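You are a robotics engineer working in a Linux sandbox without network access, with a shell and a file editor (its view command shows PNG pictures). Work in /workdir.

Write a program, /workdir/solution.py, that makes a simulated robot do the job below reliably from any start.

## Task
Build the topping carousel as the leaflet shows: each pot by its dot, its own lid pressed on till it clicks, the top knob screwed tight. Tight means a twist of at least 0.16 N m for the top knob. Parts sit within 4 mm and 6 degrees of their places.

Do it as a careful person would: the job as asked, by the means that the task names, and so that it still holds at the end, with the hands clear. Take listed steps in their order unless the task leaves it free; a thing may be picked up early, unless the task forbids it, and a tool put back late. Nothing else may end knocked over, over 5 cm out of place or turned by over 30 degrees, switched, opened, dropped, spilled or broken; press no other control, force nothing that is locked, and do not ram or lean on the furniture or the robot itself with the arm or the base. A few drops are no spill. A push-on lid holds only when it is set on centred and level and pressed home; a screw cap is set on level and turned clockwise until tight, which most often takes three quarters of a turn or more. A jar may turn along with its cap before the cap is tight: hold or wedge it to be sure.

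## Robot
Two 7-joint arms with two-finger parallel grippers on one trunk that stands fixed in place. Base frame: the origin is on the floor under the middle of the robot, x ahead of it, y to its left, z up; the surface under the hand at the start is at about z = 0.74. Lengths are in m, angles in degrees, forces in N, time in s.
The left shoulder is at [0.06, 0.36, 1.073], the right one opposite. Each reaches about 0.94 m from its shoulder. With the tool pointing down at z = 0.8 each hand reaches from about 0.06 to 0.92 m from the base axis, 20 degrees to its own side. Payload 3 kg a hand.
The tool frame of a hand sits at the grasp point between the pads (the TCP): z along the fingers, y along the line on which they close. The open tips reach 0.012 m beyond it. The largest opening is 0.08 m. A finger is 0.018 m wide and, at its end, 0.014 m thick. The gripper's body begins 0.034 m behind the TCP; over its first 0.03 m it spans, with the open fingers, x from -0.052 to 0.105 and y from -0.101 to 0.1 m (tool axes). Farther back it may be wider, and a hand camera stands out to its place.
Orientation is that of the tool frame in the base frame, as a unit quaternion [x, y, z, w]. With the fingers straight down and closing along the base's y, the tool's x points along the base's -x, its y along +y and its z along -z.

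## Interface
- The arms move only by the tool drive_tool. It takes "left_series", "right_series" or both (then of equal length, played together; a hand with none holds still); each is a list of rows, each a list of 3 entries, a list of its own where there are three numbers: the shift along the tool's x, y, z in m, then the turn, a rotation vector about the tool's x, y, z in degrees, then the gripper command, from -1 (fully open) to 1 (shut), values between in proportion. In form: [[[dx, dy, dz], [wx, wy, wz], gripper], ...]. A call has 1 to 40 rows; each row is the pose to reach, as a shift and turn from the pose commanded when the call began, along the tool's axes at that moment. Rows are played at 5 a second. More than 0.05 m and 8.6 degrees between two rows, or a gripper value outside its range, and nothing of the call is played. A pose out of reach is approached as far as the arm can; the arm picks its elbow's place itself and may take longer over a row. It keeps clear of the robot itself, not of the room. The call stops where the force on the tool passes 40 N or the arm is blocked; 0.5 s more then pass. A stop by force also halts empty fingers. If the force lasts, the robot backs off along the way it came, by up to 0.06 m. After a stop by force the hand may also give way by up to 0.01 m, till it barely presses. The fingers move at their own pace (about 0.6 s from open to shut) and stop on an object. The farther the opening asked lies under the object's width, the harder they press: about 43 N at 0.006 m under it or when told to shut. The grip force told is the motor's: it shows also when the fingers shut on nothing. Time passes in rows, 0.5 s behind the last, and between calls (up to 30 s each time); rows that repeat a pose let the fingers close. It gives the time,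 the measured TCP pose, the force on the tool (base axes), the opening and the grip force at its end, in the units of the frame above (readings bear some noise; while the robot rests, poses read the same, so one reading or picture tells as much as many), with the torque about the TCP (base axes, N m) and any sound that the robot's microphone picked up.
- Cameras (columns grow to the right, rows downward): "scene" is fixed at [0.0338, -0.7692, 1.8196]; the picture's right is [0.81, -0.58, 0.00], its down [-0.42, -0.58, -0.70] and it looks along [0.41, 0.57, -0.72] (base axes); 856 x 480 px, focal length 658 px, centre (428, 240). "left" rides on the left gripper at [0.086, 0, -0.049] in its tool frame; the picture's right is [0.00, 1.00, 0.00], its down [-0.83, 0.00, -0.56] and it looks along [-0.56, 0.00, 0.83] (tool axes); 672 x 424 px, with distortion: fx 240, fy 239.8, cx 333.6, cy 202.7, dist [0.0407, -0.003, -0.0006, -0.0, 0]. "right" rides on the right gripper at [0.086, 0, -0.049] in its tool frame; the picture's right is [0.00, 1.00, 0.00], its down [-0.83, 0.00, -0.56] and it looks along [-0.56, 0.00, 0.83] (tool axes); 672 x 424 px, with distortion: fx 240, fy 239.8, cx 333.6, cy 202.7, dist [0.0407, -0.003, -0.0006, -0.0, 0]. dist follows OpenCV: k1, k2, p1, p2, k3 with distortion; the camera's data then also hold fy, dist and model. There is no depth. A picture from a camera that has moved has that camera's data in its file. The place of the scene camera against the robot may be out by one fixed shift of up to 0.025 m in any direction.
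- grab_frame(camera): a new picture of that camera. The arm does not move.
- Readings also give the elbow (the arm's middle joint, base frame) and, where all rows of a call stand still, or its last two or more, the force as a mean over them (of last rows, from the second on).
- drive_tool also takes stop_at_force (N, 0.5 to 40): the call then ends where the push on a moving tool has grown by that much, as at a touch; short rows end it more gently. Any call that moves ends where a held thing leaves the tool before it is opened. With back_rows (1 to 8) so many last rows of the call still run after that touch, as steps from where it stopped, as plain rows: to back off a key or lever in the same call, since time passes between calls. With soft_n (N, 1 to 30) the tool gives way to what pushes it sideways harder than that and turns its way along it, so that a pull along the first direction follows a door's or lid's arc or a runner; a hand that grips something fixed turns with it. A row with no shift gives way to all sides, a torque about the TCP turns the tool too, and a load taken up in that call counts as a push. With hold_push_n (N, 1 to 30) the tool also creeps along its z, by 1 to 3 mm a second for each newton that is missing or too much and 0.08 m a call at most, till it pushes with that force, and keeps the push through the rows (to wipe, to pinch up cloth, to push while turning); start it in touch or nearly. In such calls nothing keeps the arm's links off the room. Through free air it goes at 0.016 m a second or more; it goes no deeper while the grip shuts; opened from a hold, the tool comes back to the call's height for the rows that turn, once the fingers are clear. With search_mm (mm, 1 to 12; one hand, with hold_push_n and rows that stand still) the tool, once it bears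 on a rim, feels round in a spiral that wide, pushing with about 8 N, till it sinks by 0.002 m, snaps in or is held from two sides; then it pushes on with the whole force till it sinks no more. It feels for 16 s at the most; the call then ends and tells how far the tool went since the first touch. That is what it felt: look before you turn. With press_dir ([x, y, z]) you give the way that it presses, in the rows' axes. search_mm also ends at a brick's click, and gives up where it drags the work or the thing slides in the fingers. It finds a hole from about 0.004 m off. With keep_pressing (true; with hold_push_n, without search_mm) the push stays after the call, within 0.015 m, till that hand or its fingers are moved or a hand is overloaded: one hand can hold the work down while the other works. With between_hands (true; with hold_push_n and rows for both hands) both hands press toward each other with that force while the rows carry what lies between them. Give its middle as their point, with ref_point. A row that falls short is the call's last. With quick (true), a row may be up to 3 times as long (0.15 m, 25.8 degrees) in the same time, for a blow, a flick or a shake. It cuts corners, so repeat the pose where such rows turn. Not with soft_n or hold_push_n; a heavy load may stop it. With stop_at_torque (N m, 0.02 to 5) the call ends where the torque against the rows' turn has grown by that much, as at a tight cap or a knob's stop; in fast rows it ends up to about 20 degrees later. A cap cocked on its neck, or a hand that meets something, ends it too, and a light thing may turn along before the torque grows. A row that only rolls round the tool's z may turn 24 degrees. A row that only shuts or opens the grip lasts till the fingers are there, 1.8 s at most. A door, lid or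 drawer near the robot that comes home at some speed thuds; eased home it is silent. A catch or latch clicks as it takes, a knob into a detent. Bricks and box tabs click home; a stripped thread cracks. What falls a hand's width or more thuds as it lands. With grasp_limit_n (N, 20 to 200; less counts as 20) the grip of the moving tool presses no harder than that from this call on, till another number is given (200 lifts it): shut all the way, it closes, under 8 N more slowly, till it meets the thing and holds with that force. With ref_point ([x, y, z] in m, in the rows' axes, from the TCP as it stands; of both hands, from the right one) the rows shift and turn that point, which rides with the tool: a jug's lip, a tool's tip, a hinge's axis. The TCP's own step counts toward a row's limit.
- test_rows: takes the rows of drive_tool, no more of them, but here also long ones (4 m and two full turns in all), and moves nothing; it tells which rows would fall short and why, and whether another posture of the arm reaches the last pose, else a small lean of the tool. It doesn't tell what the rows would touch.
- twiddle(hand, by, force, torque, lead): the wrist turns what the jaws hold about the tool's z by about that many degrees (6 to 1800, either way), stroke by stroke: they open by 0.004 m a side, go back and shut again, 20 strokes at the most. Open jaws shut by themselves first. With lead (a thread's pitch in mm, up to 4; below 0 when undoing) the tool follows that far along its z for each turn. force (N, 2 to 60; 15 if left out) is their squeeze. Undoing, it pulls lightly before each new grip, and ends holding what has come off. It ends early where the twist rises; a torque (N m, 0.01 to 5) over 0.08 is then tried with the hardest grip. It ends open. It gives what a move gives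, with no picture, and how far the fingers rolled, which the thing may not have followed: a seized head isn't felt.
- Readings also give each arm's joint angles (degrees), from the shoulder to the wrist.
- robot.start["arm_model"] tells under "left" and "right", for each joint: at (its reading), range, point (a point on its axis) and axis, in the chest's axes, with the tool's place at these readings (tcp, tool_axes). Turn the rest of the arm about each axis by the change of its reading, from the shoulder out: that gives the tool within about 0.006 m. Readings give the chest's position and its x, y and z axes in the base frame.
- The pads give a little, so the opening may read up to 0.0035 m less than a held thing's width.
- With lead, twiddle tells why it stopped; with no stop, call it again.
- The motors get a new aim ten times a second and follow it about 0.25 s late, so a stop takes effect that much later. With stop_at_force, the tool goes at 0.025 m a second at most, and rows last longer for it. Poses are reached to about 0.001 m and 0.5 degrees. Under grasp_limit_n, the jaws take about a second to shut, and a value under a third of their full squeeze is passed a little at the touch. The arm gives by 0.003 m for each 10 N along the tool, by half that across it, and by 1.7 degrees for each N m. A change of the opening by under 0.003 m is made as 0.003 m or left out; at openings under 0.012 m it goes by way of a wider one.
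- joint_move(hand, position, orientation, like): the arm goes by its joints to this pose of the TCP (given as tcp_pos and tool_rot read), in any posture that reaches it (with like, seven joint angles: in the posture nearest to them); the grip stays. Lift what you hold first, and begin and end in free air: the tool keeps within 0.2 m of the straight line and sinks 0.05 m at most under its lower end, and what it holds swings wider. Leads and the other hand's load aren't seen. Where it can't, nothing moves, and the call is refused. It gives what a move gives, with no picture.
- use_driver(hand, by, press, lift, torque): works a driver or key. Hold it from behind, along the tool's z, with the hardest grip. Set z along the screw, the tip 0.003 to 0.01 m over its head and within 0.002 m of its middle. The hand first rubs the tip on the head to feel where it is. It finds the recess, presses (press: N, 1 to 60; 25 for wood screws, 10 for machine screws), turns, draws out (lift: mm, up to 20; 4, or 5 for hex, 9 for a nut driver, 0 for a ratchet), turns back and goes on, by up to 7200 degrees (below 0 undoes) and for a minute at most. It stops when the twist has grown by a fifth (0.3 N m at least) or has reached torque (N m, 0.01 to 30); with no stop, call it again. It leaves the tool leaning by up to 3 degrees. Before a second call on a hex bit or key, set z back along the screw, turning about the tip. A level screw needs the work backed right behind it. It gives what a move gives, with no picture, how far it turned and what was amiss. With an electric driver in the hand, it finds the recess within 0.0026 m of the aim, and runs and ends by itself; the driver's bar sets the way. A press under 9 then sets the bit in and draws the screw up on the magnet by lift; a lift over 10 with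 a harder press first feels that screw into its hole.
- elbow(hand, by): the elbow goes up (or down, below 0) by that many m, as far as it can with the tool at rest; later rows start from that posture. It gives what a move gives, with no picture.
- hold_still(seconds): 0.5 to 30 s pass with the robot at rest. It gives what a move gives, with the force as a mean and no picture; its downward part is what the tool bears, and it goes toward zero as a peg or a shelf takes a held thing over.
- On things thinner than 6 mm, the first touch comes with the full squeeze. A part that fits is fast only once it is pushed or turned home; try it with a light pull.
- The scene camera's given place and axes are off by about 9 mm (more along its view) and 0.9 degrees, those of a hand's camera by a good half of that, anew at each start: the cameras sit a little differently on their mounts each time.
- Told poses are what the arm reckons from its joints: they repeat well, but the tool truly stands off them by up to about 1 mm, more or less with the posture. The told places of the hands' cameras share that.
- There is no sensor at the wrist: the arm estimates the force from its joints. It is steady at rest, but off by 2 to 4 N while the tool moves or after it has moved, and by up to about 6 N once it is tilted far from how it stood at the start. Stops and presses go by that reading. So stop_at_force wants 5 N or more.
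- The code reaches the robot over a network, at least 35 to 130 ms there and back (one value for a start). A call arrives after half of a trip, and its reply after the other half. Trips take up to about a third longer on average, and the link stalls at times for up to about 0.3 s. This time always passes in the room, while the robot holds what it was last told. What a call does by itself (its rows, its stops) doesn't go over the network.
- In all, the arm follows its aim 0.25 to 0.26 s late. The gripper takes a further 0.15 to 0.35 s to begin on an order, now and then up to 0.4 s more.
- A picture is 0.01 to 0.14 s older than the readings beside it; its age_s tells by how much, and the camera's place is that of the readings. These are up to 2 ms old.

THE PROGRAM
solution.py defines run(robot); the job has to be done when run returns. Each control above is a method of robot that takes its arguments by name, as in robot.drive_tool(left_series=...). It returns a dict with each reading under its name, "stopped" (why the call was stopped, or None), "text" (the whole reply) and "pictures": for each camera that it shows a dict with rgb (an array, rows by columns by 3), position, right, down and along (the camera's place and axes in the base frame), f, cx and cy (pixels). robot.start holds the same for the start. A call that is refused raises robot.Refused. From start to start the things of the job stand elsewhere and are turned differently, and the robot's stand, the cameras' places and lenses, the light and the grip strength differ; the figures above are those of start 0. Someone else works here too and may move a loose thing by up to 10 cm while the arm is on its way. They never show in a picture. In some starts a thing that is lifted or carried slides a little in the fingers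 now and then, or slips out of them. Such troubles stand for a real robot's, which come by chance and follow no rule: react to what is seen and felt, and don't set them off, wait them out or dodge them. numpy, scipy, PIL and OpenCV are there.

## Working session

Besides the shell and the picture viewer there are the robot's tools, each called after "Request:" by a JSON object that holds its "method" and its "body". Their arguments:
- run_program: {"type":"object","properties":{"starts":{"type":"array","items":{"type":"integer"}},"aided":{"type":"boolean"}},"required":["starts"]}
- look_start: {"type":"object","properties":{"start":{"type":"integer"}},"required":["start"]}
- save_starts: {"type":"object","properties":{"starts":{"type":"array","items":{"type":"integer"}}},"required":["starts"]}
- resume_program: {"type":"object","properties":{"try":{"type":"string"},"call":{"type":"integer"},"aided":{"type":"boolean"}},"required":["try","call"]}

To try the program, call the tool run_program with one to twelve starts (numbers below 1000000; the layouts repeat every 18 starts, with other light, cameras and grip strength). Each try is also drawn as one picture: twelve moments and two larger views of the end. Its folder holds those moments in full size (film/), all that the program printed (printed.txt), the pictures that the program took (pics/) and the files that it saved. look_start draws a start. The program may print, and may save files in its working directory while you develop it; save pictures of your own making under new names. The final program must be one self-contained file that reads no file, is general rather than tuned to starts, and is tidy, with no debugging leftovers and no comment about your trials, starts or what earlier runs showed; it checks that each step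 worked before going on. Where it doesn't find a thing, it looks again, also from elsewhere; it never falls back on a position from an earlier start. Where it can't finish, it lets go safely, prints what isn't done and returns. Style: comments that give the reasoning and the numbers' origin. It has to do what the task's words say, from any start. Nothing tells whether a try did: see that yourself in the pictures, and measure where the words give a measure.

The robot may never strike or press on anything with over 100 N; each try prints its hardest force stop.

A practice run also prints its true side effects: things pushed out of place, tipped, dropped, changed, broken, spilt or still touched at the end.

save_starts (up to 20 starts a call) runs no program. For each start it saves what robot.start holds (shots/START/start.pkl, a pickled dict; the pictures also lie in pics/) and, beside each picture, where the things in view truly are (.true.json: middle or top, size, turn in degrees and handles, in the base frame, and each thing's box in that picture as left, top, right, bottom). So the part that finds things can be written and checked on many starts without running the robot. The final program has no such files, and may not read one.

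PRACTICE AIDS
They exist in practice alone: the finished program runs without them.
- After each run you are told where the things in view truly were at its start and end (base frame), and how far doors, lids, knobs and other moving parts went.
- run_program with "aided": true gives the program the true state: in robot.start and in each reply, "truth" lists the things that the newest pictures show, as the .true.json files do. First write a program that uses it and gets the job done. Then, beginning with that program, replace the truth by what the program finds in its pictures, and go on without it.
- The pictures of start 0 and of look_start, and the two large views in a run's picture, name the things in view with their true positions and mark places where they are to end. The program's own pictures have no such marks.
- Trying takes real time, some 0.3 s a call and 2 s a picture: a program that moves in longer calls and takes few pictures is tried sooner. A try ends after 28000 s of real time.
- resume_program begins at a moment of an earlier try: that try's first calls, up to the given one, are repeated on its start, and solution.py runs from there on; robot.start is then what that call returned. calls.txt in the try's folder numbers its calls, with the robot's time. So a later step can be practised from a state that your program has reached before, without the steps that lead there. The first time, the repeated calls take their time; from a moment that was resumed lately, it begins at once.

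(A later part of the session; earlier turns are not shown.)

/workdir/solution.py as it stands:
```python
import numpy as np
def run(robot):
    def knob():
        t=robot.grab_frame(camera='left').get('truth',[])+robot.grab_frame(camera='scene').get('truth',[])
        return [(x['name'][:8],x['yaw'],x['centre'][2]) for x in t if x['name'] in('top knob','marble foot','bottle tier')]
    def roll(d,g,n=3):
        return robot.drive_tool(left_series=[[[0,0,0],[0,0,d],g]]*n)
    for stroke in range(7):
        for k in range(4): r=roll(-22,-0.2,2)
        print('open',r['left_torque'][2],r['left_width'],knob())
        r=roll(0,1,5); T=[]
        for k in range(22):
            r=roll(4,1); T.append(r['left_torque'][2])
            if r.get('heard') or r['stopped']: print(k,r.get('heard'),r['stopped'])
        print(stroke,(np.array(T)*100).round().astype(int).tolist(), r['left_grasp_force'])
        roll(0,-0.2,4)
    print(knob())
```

```bash
cd /workdir/dev; sed -n 1,330p src/60_job*
```

```text
# ---------------------------------------------------------------------------- the job

LOOK_HEIGHT = 1.1        # at this height the hand is clear of everything on the table
HOVER = 0.075            # from this far above a grip the camera sees the part past the fingers
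TIGHT = 0.25             # N m: the 0.16 asked, and a margin as the arm only estimates torque
TRIES = 12

# Pitches at which a part can be put in its place, best first. The spindle stands 0.155 m out of
# the foot, so for the low parts the hand leans and lets it pass between palm and camera.
PITCHES = {"ring": (-40,), "turntable": (-40,), "spacer": (-40,), "knob": (0,), "tier": (0, 15, 30),
           "pot": (0, -15, 15, 30), "lid": (0, -15, 15), "bottle": (0, 20, 30, 42)}
TABLE_PITCHES = (0, 20, -20, 30, -35, 42, -48)
SHALLOWS = (0, 0.6, 1)
LEAN_RANGE = (-68, 22)   # beyond these pitches the hand meets the table before a low part does
SPINDLE_ROOM = 0.095     # so much of the spindle may stand above the TCP of the leaning hand

# Where to try a seat next, in steps of about its play. A picture tells least about the distance
# along the camera's view, the first axis here.
NUDGES = ((0, 0, 0), (-1, 0, 0), (1, 0, 0), (0, 1, 0), (0, -1, 0), (-2, 0, 0), (-1.3, 1.3, 0), (-1.3, -1.3, 0), (2, 0, 0))

Grip = collections.namedtuple("Grip", "arm yaw pitch shallow end_yaw")


def stand_off(load, pitch):
    """How high the TCP is when the load (points in the tool frame) is down, or the hand nearly."""
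    up = tool_rotation(0, pitch)[2]
    return max(-(load @ up).min(), 0.004 - (BODY @ up).min())


def cheapest_lanes(tolls, stride, lane):
    """The way through rows of tolls, from middle lane to middle lane, that costs the least."""
    lanes = np.arange(tolls.shape[1])
    change = abs(lanes - lanes[:, None])
    length = np.where(change <= 2, np.hypot(stride, lane * change), np.inf)
    total, sources = np.where(lanes == lanes.mean(), 0, np.inf), []
    for behind, ahead in itertools.pairwise(tolls):
        options = total + length * (behind + ahead[:, None])
        sources.append(options.argmin(1))
        total = options.min(1)
    way = [len(lanes) // 2]
    for source in sources[::-1]:
        way.append(source[way[-1]])
    return total[way[0]], way[::-1]


class Job:
    def __init__(self, robot):
        self.table = Table()
        self.arms = [Arm(robot, "left"), Arm(robot, "right")]
        self.tried = collections.defaultdict(list)     # the grips used on each part so far
        self.came_from = []                    # where the held part stood, if on the ground

    # ------------------------------------------------------------------------ getting about

    def route(self, arm, start, goal):
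        """Poses between two others that clear everything.

        A load is carried low and round other things rather than over them, so that it
        comes to little harm should it slip.
        """
        table, stride = self.table, 0.022 if arm.held else 0.04
        relief = table.relief([arm.held]).widened(BERTH)
        relief.heights = np.max([relief.heights, table.ground.heights, table.rims.heights], 0)
        count = int(max(apart(start, goal) / stride, np.linalg.norm((goal - start)[3:]) / 7)) + 2
        along = np.linspace(0, 1, count)
        # A short way with a wide turn may need the hand to draw in, rather than to step aside.
        across = bearing(goal - start) + 90 if apart(start, goal) > 0.15 else bearing(goal[:3] - arm.chain.shoulder)
        aside = np.outer(0.02 * np.arange(-12, 13), [*heading(across), 0, 0])
        ways = []
        for turning in ((0, 1), (0, 0.6), (0.4, 1)):       # turn all the way, early or late
            share = np.column_stack([along] * 3 + [ramp(along, *turning)] * 2)
            poses = ((start + share * (goal - start))[:, None] + aside).reshape(-1, 5)
            strain, points = arm.body(poses, max(arm.width, arm.opening))
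            climb = (relief.at(points) + BERTH - points[..., 2]).max(1)
            if arm.held:
                fall = poses[:, 2] + climb - stand_off(arm.load(), start[4]) - TABLE_Z
                tolls = 1 + 40 * fall + 2 * (relief.at(poses) > TABLE_Z + 0.006) + 100 * (table.inland(poses) < 0.05)
            else:
                climb = np.maximum(climb, 0)
                tolls = 1 + 10 * climb
            tolls += 30 * ramp(strain, 1, 5) + 300 * ramp(table.off_walls(points), BERTH, 0)
            poses[:, 2] += climb
            cost, lanes = cheapest_lanes(tolls.reshape(count, -1), max(apart(start, goal) / count, 0.01), 0.02)
            ways.append((cost, poses.reshape(count, -1, 5)[np.arange(count), lanes]))
            if cost < 2.1 * max(apart(start, goal), 0.01 * count):     # nothing is in the way
                break
        way = min(ways, key=lambda entry: entry[0])[1]
        way[[0, -1], 2] = np.maximum(way[[0, -1], 2], [start[2], goal[2]])
        # Each height holds for the neighbouring poses too, and is reached by a slope.
        steps = np.maximum(abs(np.arange(count) - np.arange(count)[:, None]) - 1, 0)
        way[:, 2] = (way[:, 2] - 1.2 * stride * steps).max(1)
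        note("route", arm.side, "cost %.2f top %.3f low %.3f aside %.2f n %d" % (min(w[0] for w in ways), way[:, 2].max(), way[:, 2].min(), abs((way[:, :2] - start[:2]) @ aside[-1, :2]).max() / 0.24, count))  # DBG
        return way

    def travel(self, arm, place, yaw, pitch, opening=None):
        start, goal = np.array([*arm.aim, *arm.angles()]), np.array([*place, yaw, pitch])
        way = self.route(arm, start, goal)
        if opening is not None and arm.aim[2] < way[0, 2] - 0.002:     # get clear before the jaws move
            arm.move(way[0, :3], rest=1)
        # The arm rounds corners, so it rests for a row at the top of a climb or descent.
        arm.move(place, yaw, pitch, opening, 0.035 if arm.held else 0.048, rest=1, via=[way[0], *way, way[-1]])

    def park(self, arm):
        """Draw a hand back to its own side, out of the other arm's way."""
        place, yaw = PARKING[arm.side]
        if not arm.parked:
            try:
                self.travel(arm, place, yaw, 0)
            except Trouble:
                arm.rise(max(0, LOOK_HEIGHT - arm.aim[2]))
            if abs(arm.joints[2]) > 10 or apart(arm.aim, place) > 0.01:
                arm.straighten(place, yaw)
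            arm.parked = True

    def take_turn(self, arm):
        """Park the other hand, and this one too if its elbow has wandered far."""
        for other in self.arms:
            if other is not arm or abs(arm.joints[2]) > 40:
                self.park(other)

    def view_from(self, arm, eye, yaw, pitch):
        """Take a picture with the camera about there; a view cut short is still a view."""
        with contextlib.suppress(Trouble):
            self.travel(arm, eye - tool_rotation(yaw, pitch) @ arm.camera.eye_in_tool, yaw, pitch, OPEN)
        return arm.look()

    def view_of(self, arm, place, distance, yaw, pitch):
        """A picture with this place in its middle, from nearby if the arm can't get just there."""
        eye = place - distance * tool_rotation(yaw, pitch) @ arm.camera.axes_in_tool[:, 2]
        inward = -heading(bearing(eye - arm.chain.shoulder))
        eyes = eye + np.array([back * inward + rise * UP for rise in (0, 0.05, 0.1, 0.15)
                               for back in (0, 0.05, -0.05, 0.1, -0.1, 0.15, 0.2, 0.25, 0.3)])
        tcps = eyes - tool_rotation(yaw, pitch) @ arm.camera.eye_in_tool
        strain, gaps = self.table.judge(arm, np.c_[tcps - 0.03 * UP, [[yaw, pitch]] * len(tcps)], OPEN)
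        cost = np.linalg.norm(eyes - eye, axis=1) + 0.03 * strain + (gaps < BERTH)
        return self.view_from(arm, eyes[cost.argmin()], yaw, pitch) if cost.min() < 1 else arm.look()

    # ------------------------------------------------------------------------ finding things

    def overview(self, arm):
        """Three pictures from high over the arm's half of the table. The fingers hide one
        side of each, so the camera faces three ways."""
        self.take_turn(arm)
        side = arm.chain.sense
        middle = 0.42 if side > 0 else -0.15
        return [self.view_from(arm, np.array([x, middle + side * y, z]), -side * yaw, pitch)
                for x, y, z, yaw, pitch in ((0.52, -0.02, 1.25, 0, -28), (0.62, 0.03, 1.22, 85, -25),
                                            (0.72, -0.1, 1.2, 160, -30))]

    def calibrate(self, arm, anchor):
        """Learn a camera's tint and seat from views of one large part, and return the views."""
        side, camera = arm.chain.sense, arm.camera
        for _ in range(3):
            camera.forget()
            views = self.overview(arm)
            camera.balance(views)
            self.table.search(views, [anchor])
            if anchor.pos is None:
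                continue
            # Close views at other leans tell the camera's shift from its turn.
            sight = anchor.pos + [0, 0 if side > 0 else -0.12, 0.02]
            views += [self.view_of(arm, sight + offset * heading(90 - side * yaw), distance, -side * yaw, pitch)
                      for offset, distance, yaw, pitch in ((0.04, 0.33, 130, -5), (-0.04, 0.3, 70, -38),
                                                           (0.05, 0.33, 30, 5), (-0.05, 0.3, -25, -20))]
            for reaches in ((12, 9, 6, 4), (3, 2, 1.5)):
                adjust(views, [anchor], (0.02, 0.02, 0.002, 0, 0, 5), (), reaches, camera)
            note("seat", arm.side, camera.shift * 1000, Rotation.from_matrix(camera.turn).as_rotvec(degrees=True), np.round([evidence([v], anchor)[0] for v in views], 2))  # DBG
            # If a view disagrees, the part was moved between the pictures.
            if all(evidence([view], anchor)[0] > 0.3 for view in views if anchor.in_plain_view(view, ())):
                camera.doubt = 0.003
                for view in views:
                    view.refresh()
                return views
        raise Trouble(f"the {anchor.name} is not to be made out")

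    def survey(self):
        """Look over the table with each hand, calibrate both cameras and find every part."""
        table, (left, right) = self.table, self.arms
        for arm in self.arms:
            arm.move(at_height(arm.aim, max(arm.aim[2], LOOK_HEIGHT)))
        views = self.calibrate(right, table["foot"]) + self.calibrate(left, table["turntable"])
        table.read_dots(views)
        table.first_yaw = table["turntable"].yaw
        table.read_room(views)
        table.search(views, [thing for thing in table.things if thing.pos is None])
        # With many flat parts on known levels in the fit, the cameras' seats come out better.
        for arm in self.arms:
            own = [view for view in views if view.camera is arm.camera]
            flat = [thing for thing in table.known() if thing.kind not in ("knob", "spacer", "bottle")
                    and min(apart(view.eye, thing.pos) for view in own) < 0.25]
            for thing in flat:
                thing.pos[2] = table.level(thing.pos)
            adjust(own, flat, (0.004, 0.004, 0, 0, 0, 5), table.known(), (2.5, 2, 1.5, 1.5), arm.camera)
            arm.camera.doubt = 0.0005
            note("seat", arm.side, arm.camera.shift * 1000, Rotation.from_matrix(arm.camera.turn).as_rotvec(degrees=True))  # DBG

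    def look_at(self, place):
        """Pictures of a place from three sides, by the nearer hand."""
        arm = min(self.arms, key=lambda arm: apart(arm.chain.shoulder, place))
        self.take_turn(arm)
        facing, side = bearing(place - arm.chain.shoulder), arm.chain.sense
        return [self.view_of(arm, at_height(place, TABLE_Z + 0.03), 0.33, facing - side * yaw, pitch)
                for yaw, pitch in ((-30, -10), (60, -15), (150, -15))]

    def find(self, thing):
        """Look for a thing where it was last known, then over the whole table."""
        note("find", thing.name)  # DBG
        table, was_done = self.table, thing.done
        if thing.kind == "foot":
            if not table.confirm_base(self.look_at(thing.pos)):
                raise Trouble("the carousel is not to be made out")
            return
        thing.done = False
        for _ in range(2):
            if thing.pos is None:
                table.search_fallen([view for arm in self.arms for view in self.overview(arm)], thing)
            if thing.pos is None:
                break
            views = self.look_at(thing.pos)
            if apart(thing.pos, table.base().pos) < 0.2 and thing.kind != "turntable":
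                table.confirm_base(views)
            table.search_fallen(views, thing)
            if thing.pos is not None:
                for view in views:
                    table.watch(view, [thing])
                # A part that has dropped into its seat can stay, unless it has to click or be screwed.
                if table.is_due(thing) and table.seated(thing) and (was_done or thing.kind not in ("lid", "knob")):
                    table.settle(thing)
                break
        thing.doubted = False

    # ------------------------------------------------------------------------ choosing a grip

    def costs(self, arm, tcps, yaws, pitch, width, skip, hover=HOVER):
        """For each yaw, how awkward it is to come down to a pose (infinite: impossible)."""
        poses = np.c_[tcps + np.zeros((len(yaws), 3)), yaws, np.full(len(yaws), pitch)]
        strain, gaps = self.table.judge(arm, poses, width + CLEARANCE, skip)
        strain += arm.chain.solve(poses[:, :3] + hover * UP, yaws, tool_rotation(yaws, pitch))[0]
        return 0.75 * strain + np.where(gaps > 0, 6 * ramp(gaps, BERTH, 0) ** 2, np.inf)

    def taking(self, thing, arm, yaws, pitch, shallow):
        """The costs of taking a thing. Grips like those that have failed on it cost more."""
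        foot = self.table["foot"]
        skip = [thing, foot] if apart(foot.pos, thing.pos) < 0.01 else [thing]
        shyness = sum(ramp(abs(yaws - grip.yaw), 50, 0) for grip in self.tried[thing.name]
                      if (grip.arm, grip.pitch) == (arm, pitch))
        return (self.costs(arm, thing.grip_point(yaws, pitch, shallow), yaws, pitch, thing.width, skip)
                + shyness + 2 * shallow)

    def best_grip(self, thing, goal, pitches, shallows=(0,), turn=(0, YAW_STEP), hover=HOVER, skip=()):
        """The best way to take a thing and set it down at goal with one hand, if there is any."""
        yaws, foot = np.arange(-230.0, 231, YAW_STEP), self.table["foot"]
        end_yaws = yaws + wrap(turn[0], YAW_STEP)
        turns = end_yaws - yaws[:, None]
        turning = np.where(abs(wrap(turns - turn[0], turn[1])) < 1, abs(turns) / 400, np.inf)
        # Round the spindle, the camera should face the middle: it then sees the whole turntable.
        if 0.03 < apart(foot.pos, goal) < 0.1:
            turning += 0.7 * (1 - np.cos(np.radians(end_yaws - bearing(foot.pos - goal))))
        least, best = np.inf, None
        for shallow, (rank, pitch), arm in itertools.product(shallows, enumerate(pitches), self.arms):
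            if 2 * shallow + 0.7 * rank > least:
                continue
            taking = self.taking(thing, arm, yaws, pitch, shallow)
            if np.isinf(taking).all():
                continue
            tcps = thing.put(goal, np.eye(3)).grip_point(end_yaws, pitch, shallow)
            setting = self.costs(arm, tcps, end_yaws, pitch, thing.width, [thing, *skip], hover)
            total = taking[:, None] + setting + turning + 0.7 * rank + 0.3 * arm.parked
            if total.min() < least:
                first, last = np.unravel_index(total.argmin(), total.shape)
                least, best = total.min(), Grip(arm, yaws[first], pitch, shallow, end_yaws[last])
        note("grip", thing.name, best and (round(float(least), 2), best.arm.side, *np.round(best[1:], 1).tolist()))  # DBG
        return best

    def release_height(self, thing):
        """The lowest that a part's underside gets while it is held."""
        seat = self.table.seat(thing)[1]
        if thing.kind in ("ring", "turntable"):
            return max(seat[2], SPINDLE_TIP - SPINDLE_ROOM - thing.shape.grip[0] - dip(-40))
        return seat[2]

    def hover_height(self, thing):
        """The height of a part's underside from which the camera sees its seat below it."""
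        return self.table.seat(thing)[2] + (0.025 if thing.kind in STACK else 0.035)

    def grip_to_seat(self, thing):
        guide, seat, _ = self.table.seat(thing)
        goal = at_height(seat, self.release_height(thing))
        skip = [self.table["foot"]] if thing.kind in STACK else [guide] if thing.kind == "lid" else []
        return self.best_grip(thing, goal, PITCHES[thing.kind], turn=self.table.turn_due(thing),
                              hover=self.hover_height(thing) - goal[2], skip=skip)

    def landing(self, arm, thing, load, yaw, pitch, spots):
        """The first spot where the hand can set a load down at this pitch, and the yaw for it."""
        yaws = yaw + np.arange(-180, 181, YAW_STEP)
        for spot in spots:
            tcp = spot + (stand_off(load, pitch) + 0.003) * UP
            cost = self.costs(arm, tcp, yaws, pitch, thing.width, [thing])
            if cost.min() < 5:
                return spot, yaws[np.argmin(cost + abs(yaws - yaw) / 200)]
        return None

    def move_aside(self, thing, away_from=()):
        """Set a thing on a free spot: away from some places, or else one from which it can go
        to its seat."""
        if not self.best_grip(thing, thing.pos, TABLE_PITCHES, SHALLOWS):
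            return False
        middle = thing.pos[1] if away_from else (thing.pos[1] + self.table["foot"].pos[1]) / 2
        for spot in self.table.free_spots(thing, (0.45, middle), away_from):
            if away_from or self.grip_to_seat(thing.put(spot, thing.rot)):
                if grip := self.best_grip(thing, spot, TABLE_PITCHES, SHALLOWS):
                    self.pick(thing, grip)
                    self.set_down(grip.arm, spot, grip.end_yaw, grip.pitch)
                    return True
        return False

    def stand_up(self, thing, away_from=()):
        """Grip a fallen or leaning thing across its axis and turn it upright by pitching the hand.

        The hand pitches through 90 degrees at the most, so a thing that lies on its head
        goes onto its side first; one that is hemmed in is first moved as it lies.
        """
        axis, options = thing.rot[:, 2], []
        yaws = wrap(bearing(axis), YAW_STEP) + np.arange(-230, 231, YAW_STEP)
        yaws = np.array([yaw for yaw in yaws if abs(axis @ heading(yaw + 90)) < 0.2])
        # A thing rights itself from well within the lean at which it would topple.
        play = 0.6 * np.degrees(np.arctan2(thing.shape.profile[0, 0], thing.shape.height / 2))
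        for arm, pitch, shallow in itertools.product(self.arms, (LEAN_RANGE[1], 10, -5, -20, -45), SHALLOWS):
            for yaw, cost in zip(yaws, self.taking(thing, arm, yaws, pitch, shallow)):
                lean = np.degrees(np.arctan2(axis @ heading(yaw), axis[2]))
```

```bash
cd /workdir/dev; sed -n 331,630p src/60_job*; cat build.py faults.py debug.py sub.py
```

```text
                cost += 15 * abs(axis @ heading(yaw + 90))
                for aim in (0, -90, 90, 180):
                    wanted = pitch + wrap(lean - aim)
                    miss = abs(wanted - np.clip(wanted, *LEAN_RANGE))
                    if np.isfinite(cost) and miss < (12 if aim else play):
                        options.append((cost + abs(aim) / 15 + miss / 10 + abs(wanted) / 100,
                                        Grip(arm, yaw, pitch, shallow, None), np.clip(wanted, *LEAN_RANGE)))
        spots = self.table.free_spots(thing, (0.5, thing.pos[1]), away_from)
        for _, grip, end_pitch in sorted(options, key=lambda entry: entry[0])[:12]:
            load = (thing.to_base(thing.shape.skin) - thing.grip_point(*grip[1:4])) @ tool_rotation(*grip[1:3])
            if landing := self.landing(grip.arm, thing, load, grip.yaw, end_pitch, spots):
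                note("stand up", thing.name, grip.arm.side, grip[1:], end_pitch, landing, _)  # DBG
                self.pick(thing, grip)
                self.set_down(grip.arm, *landing, end_pitch)
                return True
        return False

    def make_room(self, thing):
        """Move the loose neighbour that most likely keeps the hands from a thing or its seat."""
        places = thing.pos, self.table.seat(thing)[1]
        near = [(min(apart(other.pos, place) for place in places) - other.top + TABLE_Z, other)
                for other in self.table.known() if not other.done and other is not thing]
        for gap, other in sorted(near, key=lambda entry: entry[0]):
            if gap < 0.1 and (self.stand_up if other.tilt > 8 else self.move_aside)(other, places):
                return
        raise Trouble("no hand could get at it")

    def advance(self, thing):
        """Take a part one step nearer to its seat: upright, then within one hand's reach, then home."""
        for other in self.table.known():
            self.table.rest(other)
        if thing.pos is None:
            self.find(thing)
            if thing.pos is None:
                raise Trouble("it is nowhere to be seen")
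        elif thing.tilt > 8:
            if not self.stand_up(thing):
                self.make_room(thing)
        elif grip := self.grip_to_seat(thing):
            self.pick(thing, grip)
            self.place(thing, grip)
            self.inspect(thing, grip.arm)
        elif not self.move_aside(thing):
            self.make_room(thing)

    # ------------------------------------------------------------------------ handling

    def pick(self, thing, grip):
        arm, table = grip.arm, self.table
        self.tried[thing.name].append(grip)
        self.take_turn(arm)
        self.travel(arm, thing.grip_point(*grip[1:4]) + HOVER * UP, grip.yaw, grip.pitch, thing.width + CLEARANCE)
        # A second look follows with the fingertips just over the thing, as it may be moved meanwhile.
        for span, height in ((0.012, thing.top + 0.022), (0.004, 0)):
            view = arm.look()
            table.watch(view, [thing])
            thing.doubted = not table.confirm([view], thing, span)
            if any(other.doubted and apart(other.pos, thing.pos) < 0.25 for other in table.known()):
                raise Trouble("something has been moved")
            table.rest(thing)
            point = thing.grip_point(*grip[1:4])
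            if arm.move(at_height(point, max(point[2], height)), step=0.005, rest=1, stop_at_force=7):
                if arm.tcp[2] > point[2] + 0.003:      # a touch any lower is a tray's rim
                    thing.doubted = True
                    raise Trouble("the hand met something on the way down")
                arm.move(arm.tcp + 0.0015 * UP)
        arm.move(opening=0, rest=3)
        if abs(arm.width - thing.width) > (0.003 if thing.tilt < 8 else 0.005):
            thing.doubted = True
            raise Trouble("the fingers did not close on it")
        # The jaws centre it along their line.
        thing.pos = thing.pos + arm.tool[:, 1] * ((arm.tcp - point) @ arm.tool[:, 1])
        self.came_from = [at_height(thing.pos, table.level(thing.pos))] * bool(thing.tilt < 0.01 and thing.pos[2] < TABLE_Z + 0.01)
        arm.take(thing)
        arm.heard = ""
        if thing.kind == "knob" and apart(thing.pos, table["foot"].pos) < 0.006:
            self.unscrew(arm)

    def remeasure(self, arm, view):
        """See how the held thing lies in the fingers, and return the pitch that sets it upright.

        It can slide in the pads' plane, turn about the closing line, and roll between the pads as
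        they shut. What it seems to be off along that line is the camera's error, which the seat
        in the same picture shares.
        """
        thing, (yaw, pitch) = arm.held, arm.angles()
        before = thing.pos, thing.rot
        spin = 6 * (thing.kind in FLAT)
        align([view], thing, 0.0045, (), range(-spin, spin + 1, 2), np.arange(-0.018, 0.004, 0.0015), 0.0015)
        adjust([view], [thing], (0.004, 0.002, 0.004, 0, 5, spin), yaw=yaw)
        edges = evidence([view], thing)[0]
        lean = np.degrees(np.arcsin(thing.rot[:, 2] @ heading(yaw)))
        note("in hand", thing.name, ((thing.pos - before[0]) @ about_z(yaw) * 1000).round(1), "lean %.1f e %.2f" % (lean, edges))  # DBG
        # Pitching the hand makes up for a lean, except for the knob, which is turned about the tool's z.
        if edges < 0.22 or abs(lean) > (3.5 if thing.kind == "knob" else 12):
            thing.pos, thing.rot = before
            raise Trouble("it does not lie in the fingers as it should")
        if abs(lean) < 2 or thing.kind == "knob":      # within the fit's scatter
            thing.rot, lean = about_z(thing.yaw), 0
        arm.take(thing)
        return pitch + lean

    def set_down(self, arm, spot, yaw, pitch):
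        thing, down = arm.held, spot + stand_off(arm.load(), pitch) * UP
        self.travel(arm, down + BERTH * UP, yaw, pitch)
        arm.move(down - 0.002 * UP, step=0.0015, stop_at_force=6)
        arm.let_go()
        upright = thing.tilt < 35
        if upright:
            thing.pos, thing.rot = at_height(thing.pos, spot[2]), about_z(thing.yaw)
        arm.rise(HOVER)
        thing.doubted = not (upright and abs(pitch) < 45 and self.table.confirm([arm.look()], thing, 0.012))

    def place(self, thing, grip):
        """Carry the held thing over its seat, measure both there, and put it in."""
        arm, table = grip.arm, self.table
        yaw, pitch = grip.end_yaw, grip.pitch
        for _ in range(3):
            guide, seat, _ = table.seat(thing)
            over = at_height(seat, self.hover_height(thing))
            self.travel(arm, arm.tcp_for(over, tool_rotation(yaw, pitch)), yaw, pitch)
            view = arm.look()
            pitch = self.remeasure(arm, view)
            if thing.kind == "turntable":      # it hides the foot, last seen just before
                break
            if not table.confirm_base([view]):
                table["foot"].doubted = True
                raise Trouble("the carousel is not where it was")
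            if guide is not table.base() and not table.confirm([view], guide, 0.005):
                guide.doubted = True
                raise Trouble(f"the {guide.name} is not in its place")
            if apart(table.seat(thing)[1], seat) < 0.012:
                break
        _, seat, mouth = table.seat(thing)
        if thing.kind == "tier":
            yaw += wrap(*table.turn_due(thing))
        table["foot"].doubted = True           # should what follows fail, it gets a fresh look
        if arm.move(arm.tcp_for(at_height(seat, mouth + 0.008), tool_rotation(yaw, pitch)), yaw, pitch,
                    step=0.005, rest=1, stop_at_force=7):
            raise Trouble("something is in the way")
        if thing.kind == "knob":
            self.screw_on(arm)
        else:
            if thing.kind in STACK:
                self.thread(arm, self.release_height(thing))
            else:
                self.sink(arm, seat, mouth)
            if thing.kind == "lid":
                self.press(arm, seat)
            arm.let_go()
        table["foot"].doubted = False
        thing.pos = seat
        table.settle(thing)

    def feel_for_bore(self, arm):
        arm.move(rest=1, hold_push_n=10, search_mm=4, press_dir=(-UP @ arm.aim_tool).tolist())

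    def thread(self, arm, depth):
        """Slide the held part down the spindle. It may stand on the tip, and it may catch where
        the stud widens into the shaft, 0.013 m lower."""
        thing, past = arm.held, SPINDLE_TIP - 0.02
        for _ in range(3):
            if thing.pos[2] < past + 0.002 or not arm.lower(past):
                break
            self.feel_for_bore(arm)
        if thing.pos[2] > past + 0.002:
            raise Trouble("it did not go onto the spindle")
        for _ in range(4):                     # the bore has 0.3 mm of play and rubs on the way
            if thing.pos[2] > depth + 0.008:
                arm.lower(depth + 0.005, step=0.004, force=14)
        if thing.pos[2] > depth + 0.015:
            raise Trouble("it sticks on the spindle")
        if thing.pos[2] > depth + 0.001:
            arm.lower(depth - 0.002 * (thing.kind in ("spacer", "tier")))

    def sink(self, arm, seat, mouth):
        """Lower the held thing into its seat. If it lands on the rim, lift it and try a little
        to the side: rubbing round would only spin the turntable."""
        thing = arm.held
        for offset in 0.0016 * np.array(NUDGES) @ about_z(arm.angles()[0]).T:
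            if offset.any():
                arm.move(arm.tcp_for(at_height(seat + offset, mouth + 0.004)), step=0.003, rest=1)
            arm.lower(seat[2] - 0.004)
            if thing.pos[2] < (seat[2] + mouth) / 2:
                return
            arm.rise(0.005)
        raise Trouble("it did not go into its seat")

    def press(self, arm, seat):
        """Lids snap home between 14 and 20 N; a call is cut off at 40 N."""
        for force in (22, 12):
            if "snap" not in arm.heard:
                arm.lower(seat[2] - 0.016, step=0.001, force=force)
        if "snap" not in arm.heard:
            raise Trouble("it did not click")

    def screw_on(self, arm):
        """Set the knob on the stud and turn it till it is tight."""
        arm.lower(SPINDLE_TIP - 0.008, step=0.001, force=5)
        if arm.held.pos[2] > SPINDLE_TIP - 0.002:
            self.feel_for_bore(arm)
        knob, arm.held = arm.held, None
        for _ in range(6):                     # the thread takes six turns
            # A knob that is truly tight meets the same twist again at once.
            if arm.twiddle(720, TIGHT) and arm.twiddle(30, TIGHT):
                return
        knob.doubted = True
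        raise Trouble("it did not come tight")

    def unscrew(self, arm):
        """Back the knob off the stud; pulled as it is, it might lift the whole carousel."""
        for _ in range(3):
            arm.twiddle(-1440, 2 * TIGHT)
            if arm.width < SHAPES["knob"].grip[1] + 0.002:     # the hand ends holding it
                arm.opening = 0
                return
        raise Trouble("it does not come off the stud")

    def inspect(self, thing, arm):
        """Draw the hand up and see whether the thing sits where it belongs. If one picture
        leaves doubt, the thing is looked at from all round before the next step."""
        table = self.table
        arm.rise(max(HOVER, SPINDLE_TIP + 0.03 - arm.aim[2] if thing.kind in STACK else 0))
        view = arm.look()
        table.confirm_base([view])
        table.watch(view, [thing])
        aside, lean = (0.001, 0) if thing.kind in STACK else (0.002, 3)
        slack = aside, aside, 0.004, lean, lean, table.slack(thing)[5]
        if table.confirm([view], thing, 0.0015, slack, lifts=np.arange(0, 0.012, 0.002)) and table.seated(thing):
            table.settle(thing)
        else:
            thing.doubted = True
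        if thing.kind == "knob":  # DBG
            table.confirm([view], table["tier"], 0.003, turns=range(-20, 21, 2)); table.seated(table["tier"])  # DBG

    def put_back(self, arm):
        """Set the held thing on the table, where it came from if that can be done."""
        thing = arm.held
        if apart(thing.pos, self.table["foot"].pos) < 0.1:
            with contextlib.suppress(Trouble):     # straight up and out of its seat
                arm.rise(max(0, self.hover_height(thing) - thing.pos[2]))
        for spot in self.came_from + self.table.free_spots(thing, (0.45, thing.pos[1])):
            if arm.held and (landing := self.landing(arm, thing, arm.load(), *arm.angles(), [spot])):
                with contextlib.suppress(Trouble):
                    self.set_down(arm, *landing, arm.angles()[1])
        if arm.held:                           # there is no way to a free spot: down where it is
            with contextlib.suppress(Trouble):
                arm.lower(TABLE_Z, step=0.003)
            thing.doubted = True
            arm.let_go()

    def recover(self):
        """Leave both hands empty and raised."""
        for arm in self.arms:
            with contextlib.suppress(Trouble):
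                if arm.held:
                    self.put_back(arm)
                if not arm.parked:
                    arm.move(opening=min(OPEN, max(arm.opening, arm.width + CLEARANCE)), rest=2)
                    arm.rise(max(0, 0.96 - arm.aim[2]))

    def build(self):
        """Work through the leaflet. Each round first finds whatever has gone from its place."""
        self.survey()
        table, rounds = self.table, collections.Counter()
        for thing in table.things:
            thing.doubted = thing.pos is None
        while True:
            thing = (next((thing for thing in table.things[::-1] if thing.doubted), None)
                     or next((table[name] for name in ORDER if not table[name].done), None))
            if thing is None or rounds[thing, thing.doubted] == TRIES:
                return
            rounds[thing, thing.doubted] += 1
            note("=====", thing.name, "find" * thing.doubted)  # DBG
            try:
                self.find(thing) if thing.doubted else self.advance(thing)
            except Trouble as trouble:
                print(f"{thing.name}: {trouble}")
                note("TROUBLE", thing.name, trouble)  # DBG
                self.recover()


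def run(robot):
    job = Job(robot)
    try:
        job.build()
    except Trouble as trouble:
        print(trouble)
    for arm in job.arms:
        with contextlib.suppress(Trouble):
            job.park(arm)
    missing = [name for name in ORDER if not job.table[name].done]
    print("Not done: " + ", ".join(missing) if missing else "The carousel is built.")
    return job  # DBG
import glob,sys,re
src=''.join(open(f).read() for f in sorted(glob.glob('/workdir/dev/src/[0-9]*.py')))
dev=src+open('/workdir/dev/debug.py').read()
open('/workdir/dev/built.py','w').write(dev)
if __name__=='__main__':
    final=''.join(l for l in src.splitlines(True) if '# DBG' not in l)
    open('/workdir/solution.py','w').write(final if 'final' in sys.argv else dev+(open('/workdir/dev/faults.py').read() if 'faults' in sys.argv else ''))
    compile(final,'f','exec'); print(len(final.splitlines()),'lines')

# ---- development only: let go of some parts on the way, to practise the recovery
import random as _random
_DROPS = []
_order = Arm.order
def _order_drop(self, control, **kw):
    rows = kw.get(self.side + '_series')
    if control == 'drive_tool' and len(kw) == 1 and self.held and self.held.name in _DROPS and len(rows) > 12 and np.linalg.norm(rows[-1][0]) > 0.1:
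        _DROPS.remove(self.held.name)
        k = _random.randint(max(4, len(rows) // 3), len(rows) - 4)
        note('DROP', self.held.name, k, len(rows))
        rows = [[r[0], r[1], 1.0 if i < k else float(np.clip(1 - 2 * (self.span + 0.012) / OPEN, -1, 1))] for i, r in enumerate(rows[:k + 4])]
        r = _order(self, control, **{self.side + '_series': rows})
        note('   at', self.tcp, r.get('heard'))
        r = _order(self, control, **{self.side + '_series': [[[0, 0, 0], [0, 0, 0], 1.0]] * 4})
        return dict(r, stopped='dropped')
    return _order(self, control, **kw)
Arm.order = _order_drop
_build = Job.build
def _build_drop(self):
    _random.seed(int(self.arms[0].tcp[0] * 1e4) + SEED)
    _DROPS[:] = _random.sample(CANDIDATES, COUNT)
    print('drops', _DROPS)
    _build(self)
Job.build = _build_drop
_inspect = Job.inspect
_AGAIN = [True]
def _inspect_knob(self, thing, arm):
    if thing.kind == 'knob' and _AGAIN and KNOB_TEST:
        _AGAIN.pop()
        yaw = arm.angles()[0]
        r = arm.order('hold_still', seconds=1); note('TORQUE open', r[arm.side + '_torque'])
        arm.move(opening=0, rest=4)
        for d in (0, 1, 2, 3, 4, 5, 6, 8, 10, 13, 16, 20):
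            arm.move(yaw=yaw + d, rest=2)
            r = arm.order('hold_still', seconds=0.5); note('TORQUE', d, '%.1f' % wrap(bearing(arm.tool[:, 1]) - 90 - yaw), r[arm.side + '_torque'])
        arm.move(opening=0.048, rest=3)
        r = arm.order('hold_still', seconds=1); note('TORQUE open', r[arm.side + '_torque'])
        _inspect(self, thing, arm)
        thing.done = False
        return
    _inspect(self, thing, arm)
Job.inspect = _inspect_knob
SEED, COUNT, KNOB_TEST = 0, 4, True
CANDIDATES = ['ring', 'yellow lid', 'green lid', 'red lid', 'spacer', 'tier', 'knob', 'green bottle', 'red bottle']


# ---- development only
import time as _time, pickle as _pickle, re as _re
_NOTES, _CALLS, _T = [], [], [0.0]
def note(*a):
    if isinstance(a[0], Arm):
        arm, r, goal, opt = a
        extra = [l for l in r['text'].split('\n') if not _re.match(r'(time_s|left_|right_|chest|head|stops so far|\w+ joints allow)', l)]
        a = ('    mv', arm.side[0], 'goal', goal[:3].round(4), '%.0f/%.0f' % tuple(goal[3:]), 'err', ((arm.tcp - goal[:3]) * 1000).round(1), 'F', arm.force, 'w', arm.width, 'j', np.round(arm.joints).astype(int), ' '.join(f'{k[:9]}={v}' for k, v in opt.items() if k != 'press_dir'), '|'.join(extra).replace("the force on the tool changed by as much as was asked; the commanded pose now lies on the row's line, as far along as the tool got", 'touch')[:300])
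    with np.printoptions(precision=4, suppress=True, linewidth=300):
        _NOTES.append('%3d %6.1f ' % (len(_CALLS), _T[0]) + ' '.join('%.4g' % x if isinstance(x, float) else str(x) for x in a))
class _Recorder:
    def __init__(s, robot):
        s.robot, s.start, s.Refused = robot, robot.start, robot.Refused
    def __getattr__(s, name):
        def call(**kw):
            r = getattr(s.robot, name)(**kw)
            _T[0] = r.get('time_s', _T[0])
            _CALLS.append((name, kw, {k: ({c: {a: b for a, b in p.items() if a != 'rgb'} for c, p in v.items()} if k == 'pictures' else v) for k, v in r.items()}))
            return r
        return call
_run = run
def run(robot):
    t0 = _time.process_time()
    try:
        return _run(_Recorder(robot))
    finally:
        note('cpu', _time.process_time() - t0)
        if type(robot).__name__ != 'Replay':
            open('notes.txt', 'w').write('\n'.join(_NOTES) + '\n')
            _pickle.dump((robot.start, _CALLS), open('calls.pkl', 'wb'))
_survey = Job.survey
def _survey_dump(self):
    _survey(self)
    if type(getattr(self.arms[0].robot, 'robot', self.arms[0].robot)).__name__ != 'Replay':
        _pickle.dump(([(t.pos, t.rot) for t in self.table.things], {k: (v.heights if isinstance(v, Relief) else v) for k, v in self.table.__dict__.items() if k != 'things'}), open('table.pkl', 'wb'))
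Job.survey = _survey_dump
def sub(f,a,b):
    f='/workdir/dev/src/'+{'1':'10_head','2':'20_shapes','3':'30_vision','4':'40_arm','5':'50_table','6':'60_job'}[str(f)]+'.py'
    s=open(f).read(); assert s.count(a)==1,(f,a,s.count(a)); open(f,'w').write(s.replace(a,b))
```

```bash
cd /workdir; grep -h "twiddle" runs/02[3-6]*/notes.txt | cut -c1-260 | tail -60; ls runs | tail -30
```

```text
355  937.5 twiddle [0.6439 0.2807 0.9295] 0.0484 720 None None [0.06, -0.36, 0.13] : 6
356  992.6 twiddle [0.6441 0.2808 0.9289] 0.0481 720 None None [0.31, -0.05, 0.1] : 6
357 1048.2 twiddle [0.6441 0.2804 0.9274] 0.0481 720 None None [0.13, -0.04, 0.24] : 6
358 1066.3 twiddle [0.6445 0.2816 0.9271] 0.0481 63 the twist at the wrist rose to the torque asked for None [0.12, -0.15, 0.1] : 2|stopped: the twist at the wrist rose to the torque asked for
359 1081.2 twiddle [0.6446 0.2808 0.9272] 0.0481 30 None None [0.41, 0.04, 0.07] : 2
360 1118.1 twiddle [0.6439 0.281  0.9281] 0.0476 61 the twist at the wrist rose to the torque asked for None [0.09, -0.08, 0.04] : 4|stopped: the twist at the wrist rose to the torque asked for
361 1132.8 twiddle [0.644  0.2806 0.9285] 0.0484 30 None None [0.16, 0.05, 0.05] : 2
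362 1147.8 twiddle [0.6442 0.281  0.9291] 0.0484 18 the twist at the wrist rose to the torque asked for None [0.16, -0.17, 0.05] : 2|stopped: the twist at the wrist rose to the torque asked for
363 1161.1 twiddle [0.6443 0.2811 0.9293] 0.0484 1 the twist at the wrist rose to the torque asked for None [0.28, -0.25, 0.03] : 2|stopped: the twist at the wrist rose to the torque asked for
400 1274.8 twiddle [0.6439 0.2814 0.9267] 0.049 -980 None None [0.2, 0.18, 0.06] : 6
401 1339.4 twiddle [0.6442 0.2809 0.9304] 0.0481 -740 None None [0.14, -0.17, -0.01] : 5
402 1405.2 twiddle [0.6441 0.2804 0.9339] 0.0481 -700 None None [0.26, 0.14, 0.06] : 5
427 1535.8 twiddle [0.6437 0.2815 0.9397] 0.049 -880 None None [0.01, -0.21, -0.12] : 6
428 1599.3 twiddle [0.6437 0.2809 0.9455] 0.0476 -540 None None [0.2, -0.25, 0.06] : 6
429 1617.9 twiddle [0.644  0.2813 0.9501] 0.0304 -180 it has come off its thread and is still held None [0.09, -0.21, -0.03] : 2|stopped: it has come off its thread and is still held
435 1687.5 twiddle [0.6442 0.2807 0.943 ] 0.0473 720 None None [0.32, -0.01, 0.01] : 6
436 1742.9 twiddle [0.644  0.2806 0.9413] 0.0473 720 None None [0.37, 0.06, -0.01] : 6
437 1797.9 twiddle [0.6439 0.2817 0.941 ] 0.047 720 None None [0.02, -0.09, 0.07] : 6
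438 1816.2 twiddle [0.6435 0.2818 0.9474] 0 41 the grip shut on nothing None [0.27, -0.18, 0.2] : 1|stopped: the grip shut on nothing
439 1818.2 twiddle [0.6435 0.2818 0.9474] 0 0 the jaws are shut, and hold nothing None [0.29, -0.18, 0.19] : 0|stopped: the jaws are shut, and hold nothing
440 1820.3 twiddle [0.6435 0.2818 0.9474] 0 0 the jaws are shut, and hold nothing None [0.29, -0.19, 0.19] : 0|stopped: the jaws are shut, and hold nothing
456 1927.4 twiddle [0.6438 0.2808 0.9261] 0.0484 -860 None None [0.23, -0.13, 0.07] : 6
457 1991.2 twiddle [0.644  0.2805 0.9287] 0.0484 -720 None None [0.04, -0.24, -0.12] : 5
458 2056.0 twiddle [0.644  0.2807 0.9303] 0.0484 -720 None None [0.33, 0.0, 0.1] : 5
481 2144.5 twiddle [0.6435 0.2808 0.9329] 0.0487 -149 it turns too hard, or the strokes slip, at about 0.47 N m None [0.29, -0.18, 0.18]  slip, at about 0.47 N m
482 2174.5 twiddle [0.6435 0.2812 0.9346] 0.0493 -145 the twist at the wrist rose to the torque asked for None [0.18, 0.06, -0.05] : 4|stopped: the twist at the wrist rose to the torque asked for
483 2209.2 twiddle [0.6434 0.2822 0.9399] 0.0313 -320 it has come off its thread and is still held None [-0.06, -0.16, 0.0] : 5|stopped: it has come off its thread and is still held
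489 2278.9 twiddle [0.6439 0.2814 0.9324] 0.0484 720 None None [0.17, -0.06, 0.19] : 6
490 2324.4 twiddle [0.6438 0.2812 0.9297] 0.0481 720 None None [0.17, 0.29, -0.1] : 5
491 2379.0 twiddle [0.6437 0.2816 0.9274] 0.0487 720 None None [-0.04, -0.11, -0.09] : 5
492 2406.1 twiddle [0.6435 0.2817 0.9273] 0.049 42 the twist at the wrist rose to the torque asked for None [0.15, 0.06, 0.0] : 2|stopped: the twist at the wrist rose to the torque asked for
493 2412.8 twiddle [0.6439 0.2815 0.9272] 0.0481 30 None None [0.24, -0.02, -0.06] : 1
494 2427.6 twiddle [0.6438 0.2812 0.9273] 0.0481 22 the twist at the wrist rose to the torque asked for None [0.3, -0.29, 0.23] : 2|stopped: the twist at the wrist rose to the torque asked for
495 2441.4 twiddle [0.6439 0.2814 0.9273] 0.0484 2 the twist at the wrist rose to the torque asked for None [-0.01, 0.04, 0.02] : 2|stopped: the twist at the wrist rose to the torque asked for
427 1097.2 twiddle [0.5872 0.1778 0.9288] 0.0485 720 None None [0.17, 0.11, -0.18] : 6
428 1142.5 twiddle [0.5869 0.1777 0.9264] 0.0485 720 None None [0.2, 0.02, 0.0] : 5
429 1207.3 twiddle [0.5861 0.1783 0.9251] 0.049 687 the twist at the wrist rose to the torque asked for None [0.22, -0.06, -0.12] : 6|stopped: the twist at the wrist rose to the torque asked for
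430 1220.9 twiddle [0.5862 0.1783 0.9254] 0.0482 1 the twist at the wrist rose to the torque asked for None [0.29, -0.04, -0.03] : 2|stopped: the twist at the wrist rose to the torque asked for
467 1333.7 twiddle [0.587  0.178  0.9271] 0.0482 -980 None None [0.05, 0.04, 0.08] : 6
468 1397.1 twiddle [0.587  0.1787 0.9298] 0.0482 -720 None None [0.13, 0.03, -0.19] : 5
469 1461.7 twiddle [0.5868 0.1791 0.9323] 0.0482 -720 None None [0.12, -0.02, -0.03] : 5
492 1550.8 twiddle [0.5877 0.1769 0.9382] 0.0317 -480 it has come off its thread and is still held None [0.11, 0.11, -0.05] : 4|stopped: it has come off its thread and is still held
497 1608.2 twiddle [0.587  0.1783 0.9298] 0.0486 720 None None [0.13, 0.1, -0.05] : 5
498 1662.3 twiddle [0.5865 0.1782 0.9277] 0.0493 720 None None [0.21, 0.13, -0.02] : 5
499 1716.3 twiddle [0.5868 0.1782 0.9263] 0.048 720 None None [0.05, 0.03, 0.04] : 5
500 1729.8 twiddle [0.5871 0.1781 0.9265] 0.048 2 the twist at the wrist rose to the torque asked for None [0.16, -0.19, -0.13] : 2|stopped: the twist at the wrist rose to the torque asked for
501 1743.4 twiddle [0.5874 0.1781 0.9266] 0.048 2 the twist at the wrist rose to the torque asked for None [0.07, 0.08, 0.09] : 2|stopped: the twist at the wrist rose to the torque asked for
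501 1318.8 twiddle [0.6668 0.1742 0.9294] 0.0487 720 None None [-0.04, 0.18, -0.27] : 6
502 1372.3 twiddle [0.6669 0.1744 0.9276] 0.0487 720 None None [0.04, -0.13, -0.02] : 6
503 1426.0 twiddle [0.6661 0.1735 0.9273] 0.0487 720 None None [0.0, -0.01, -0.19] : 6
504 1440.0 twiddle [0.6656 0.1734 0.9272] 0.0484 17 the twist at the wrist rose to the torque asked for None [-0.04, -0.01, -0.26] : 2|stopped: the twist at the wrist rose to the torque asked for
505 1455.6 twiddle [0.6653 0.1738 0.9272] 0.0482 19 the twist at the wrist rose to the torque asked for None [0.13, -0.13, -0.15] : 2|stopped: the twist at the wrist rose to the torque asked for
543 1568.0 twiddle [0.6669 0.1739 0.9267] 0.0485 -750 None None [-0.17, -0.14, -0.33] : 5
544 1631.1 twiddle [0.667  0.1736 0.9295] 0.0485 -720 None None [0.17, -0.06, -0.22] : 5
545 1695.0 twiddle [0.6665 0.1744 0.9322] 0.0485 -720 None None [-0.01, -0.2, -0.23] : 5
579 1789.4 twiddle [0.6671 0.1746 0.9365] 0.0317 -190 it has come off its thread and is still held None [-0.08, -0.06, -0.31] : 2|stopped: it has come off its thread and is still held
585 1861.8 twiddle [0.6671 0.1741 0.9302] 0.0485 720 None None [0.08, -0.1, -0.22] : 6
586 1915.1 twiddle [0.6668 0.1743 0.9291] 0.0483 720 None None [0.01, -0.05, -0.02] : 6
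587 1977.0 twiddle [0.6669 0.1743 0.9272] 0.048 682 the twist at the wrist rose to the torque asked for None [0.15, -0.11, -0.16] : 7|stopped: the twist at the wrist rose to the torque asked for
588 1990.1 twiddle [0.6669 0.1743 0.9272] 0.0482 1 the twist at the wrist rose to the torque asked for None [0.32, 0.1, -0.13] : 2|stopped: the twist at the wrist rose to the torque asked for
020_start3
020_start4
020_start6
020_start7
021_start0
021_start1
021_start13
021_start3
021_start7
021_start8
022_start0
022_start10
022_start11
022_start14
022_start2
022_start4
022_start6
022_start9
023_start0
023_start2
023_start4
023_start6
024_start10
024_start11
024_start12
024_start14
024_start15
024_start9
025_start10
026_start10
```

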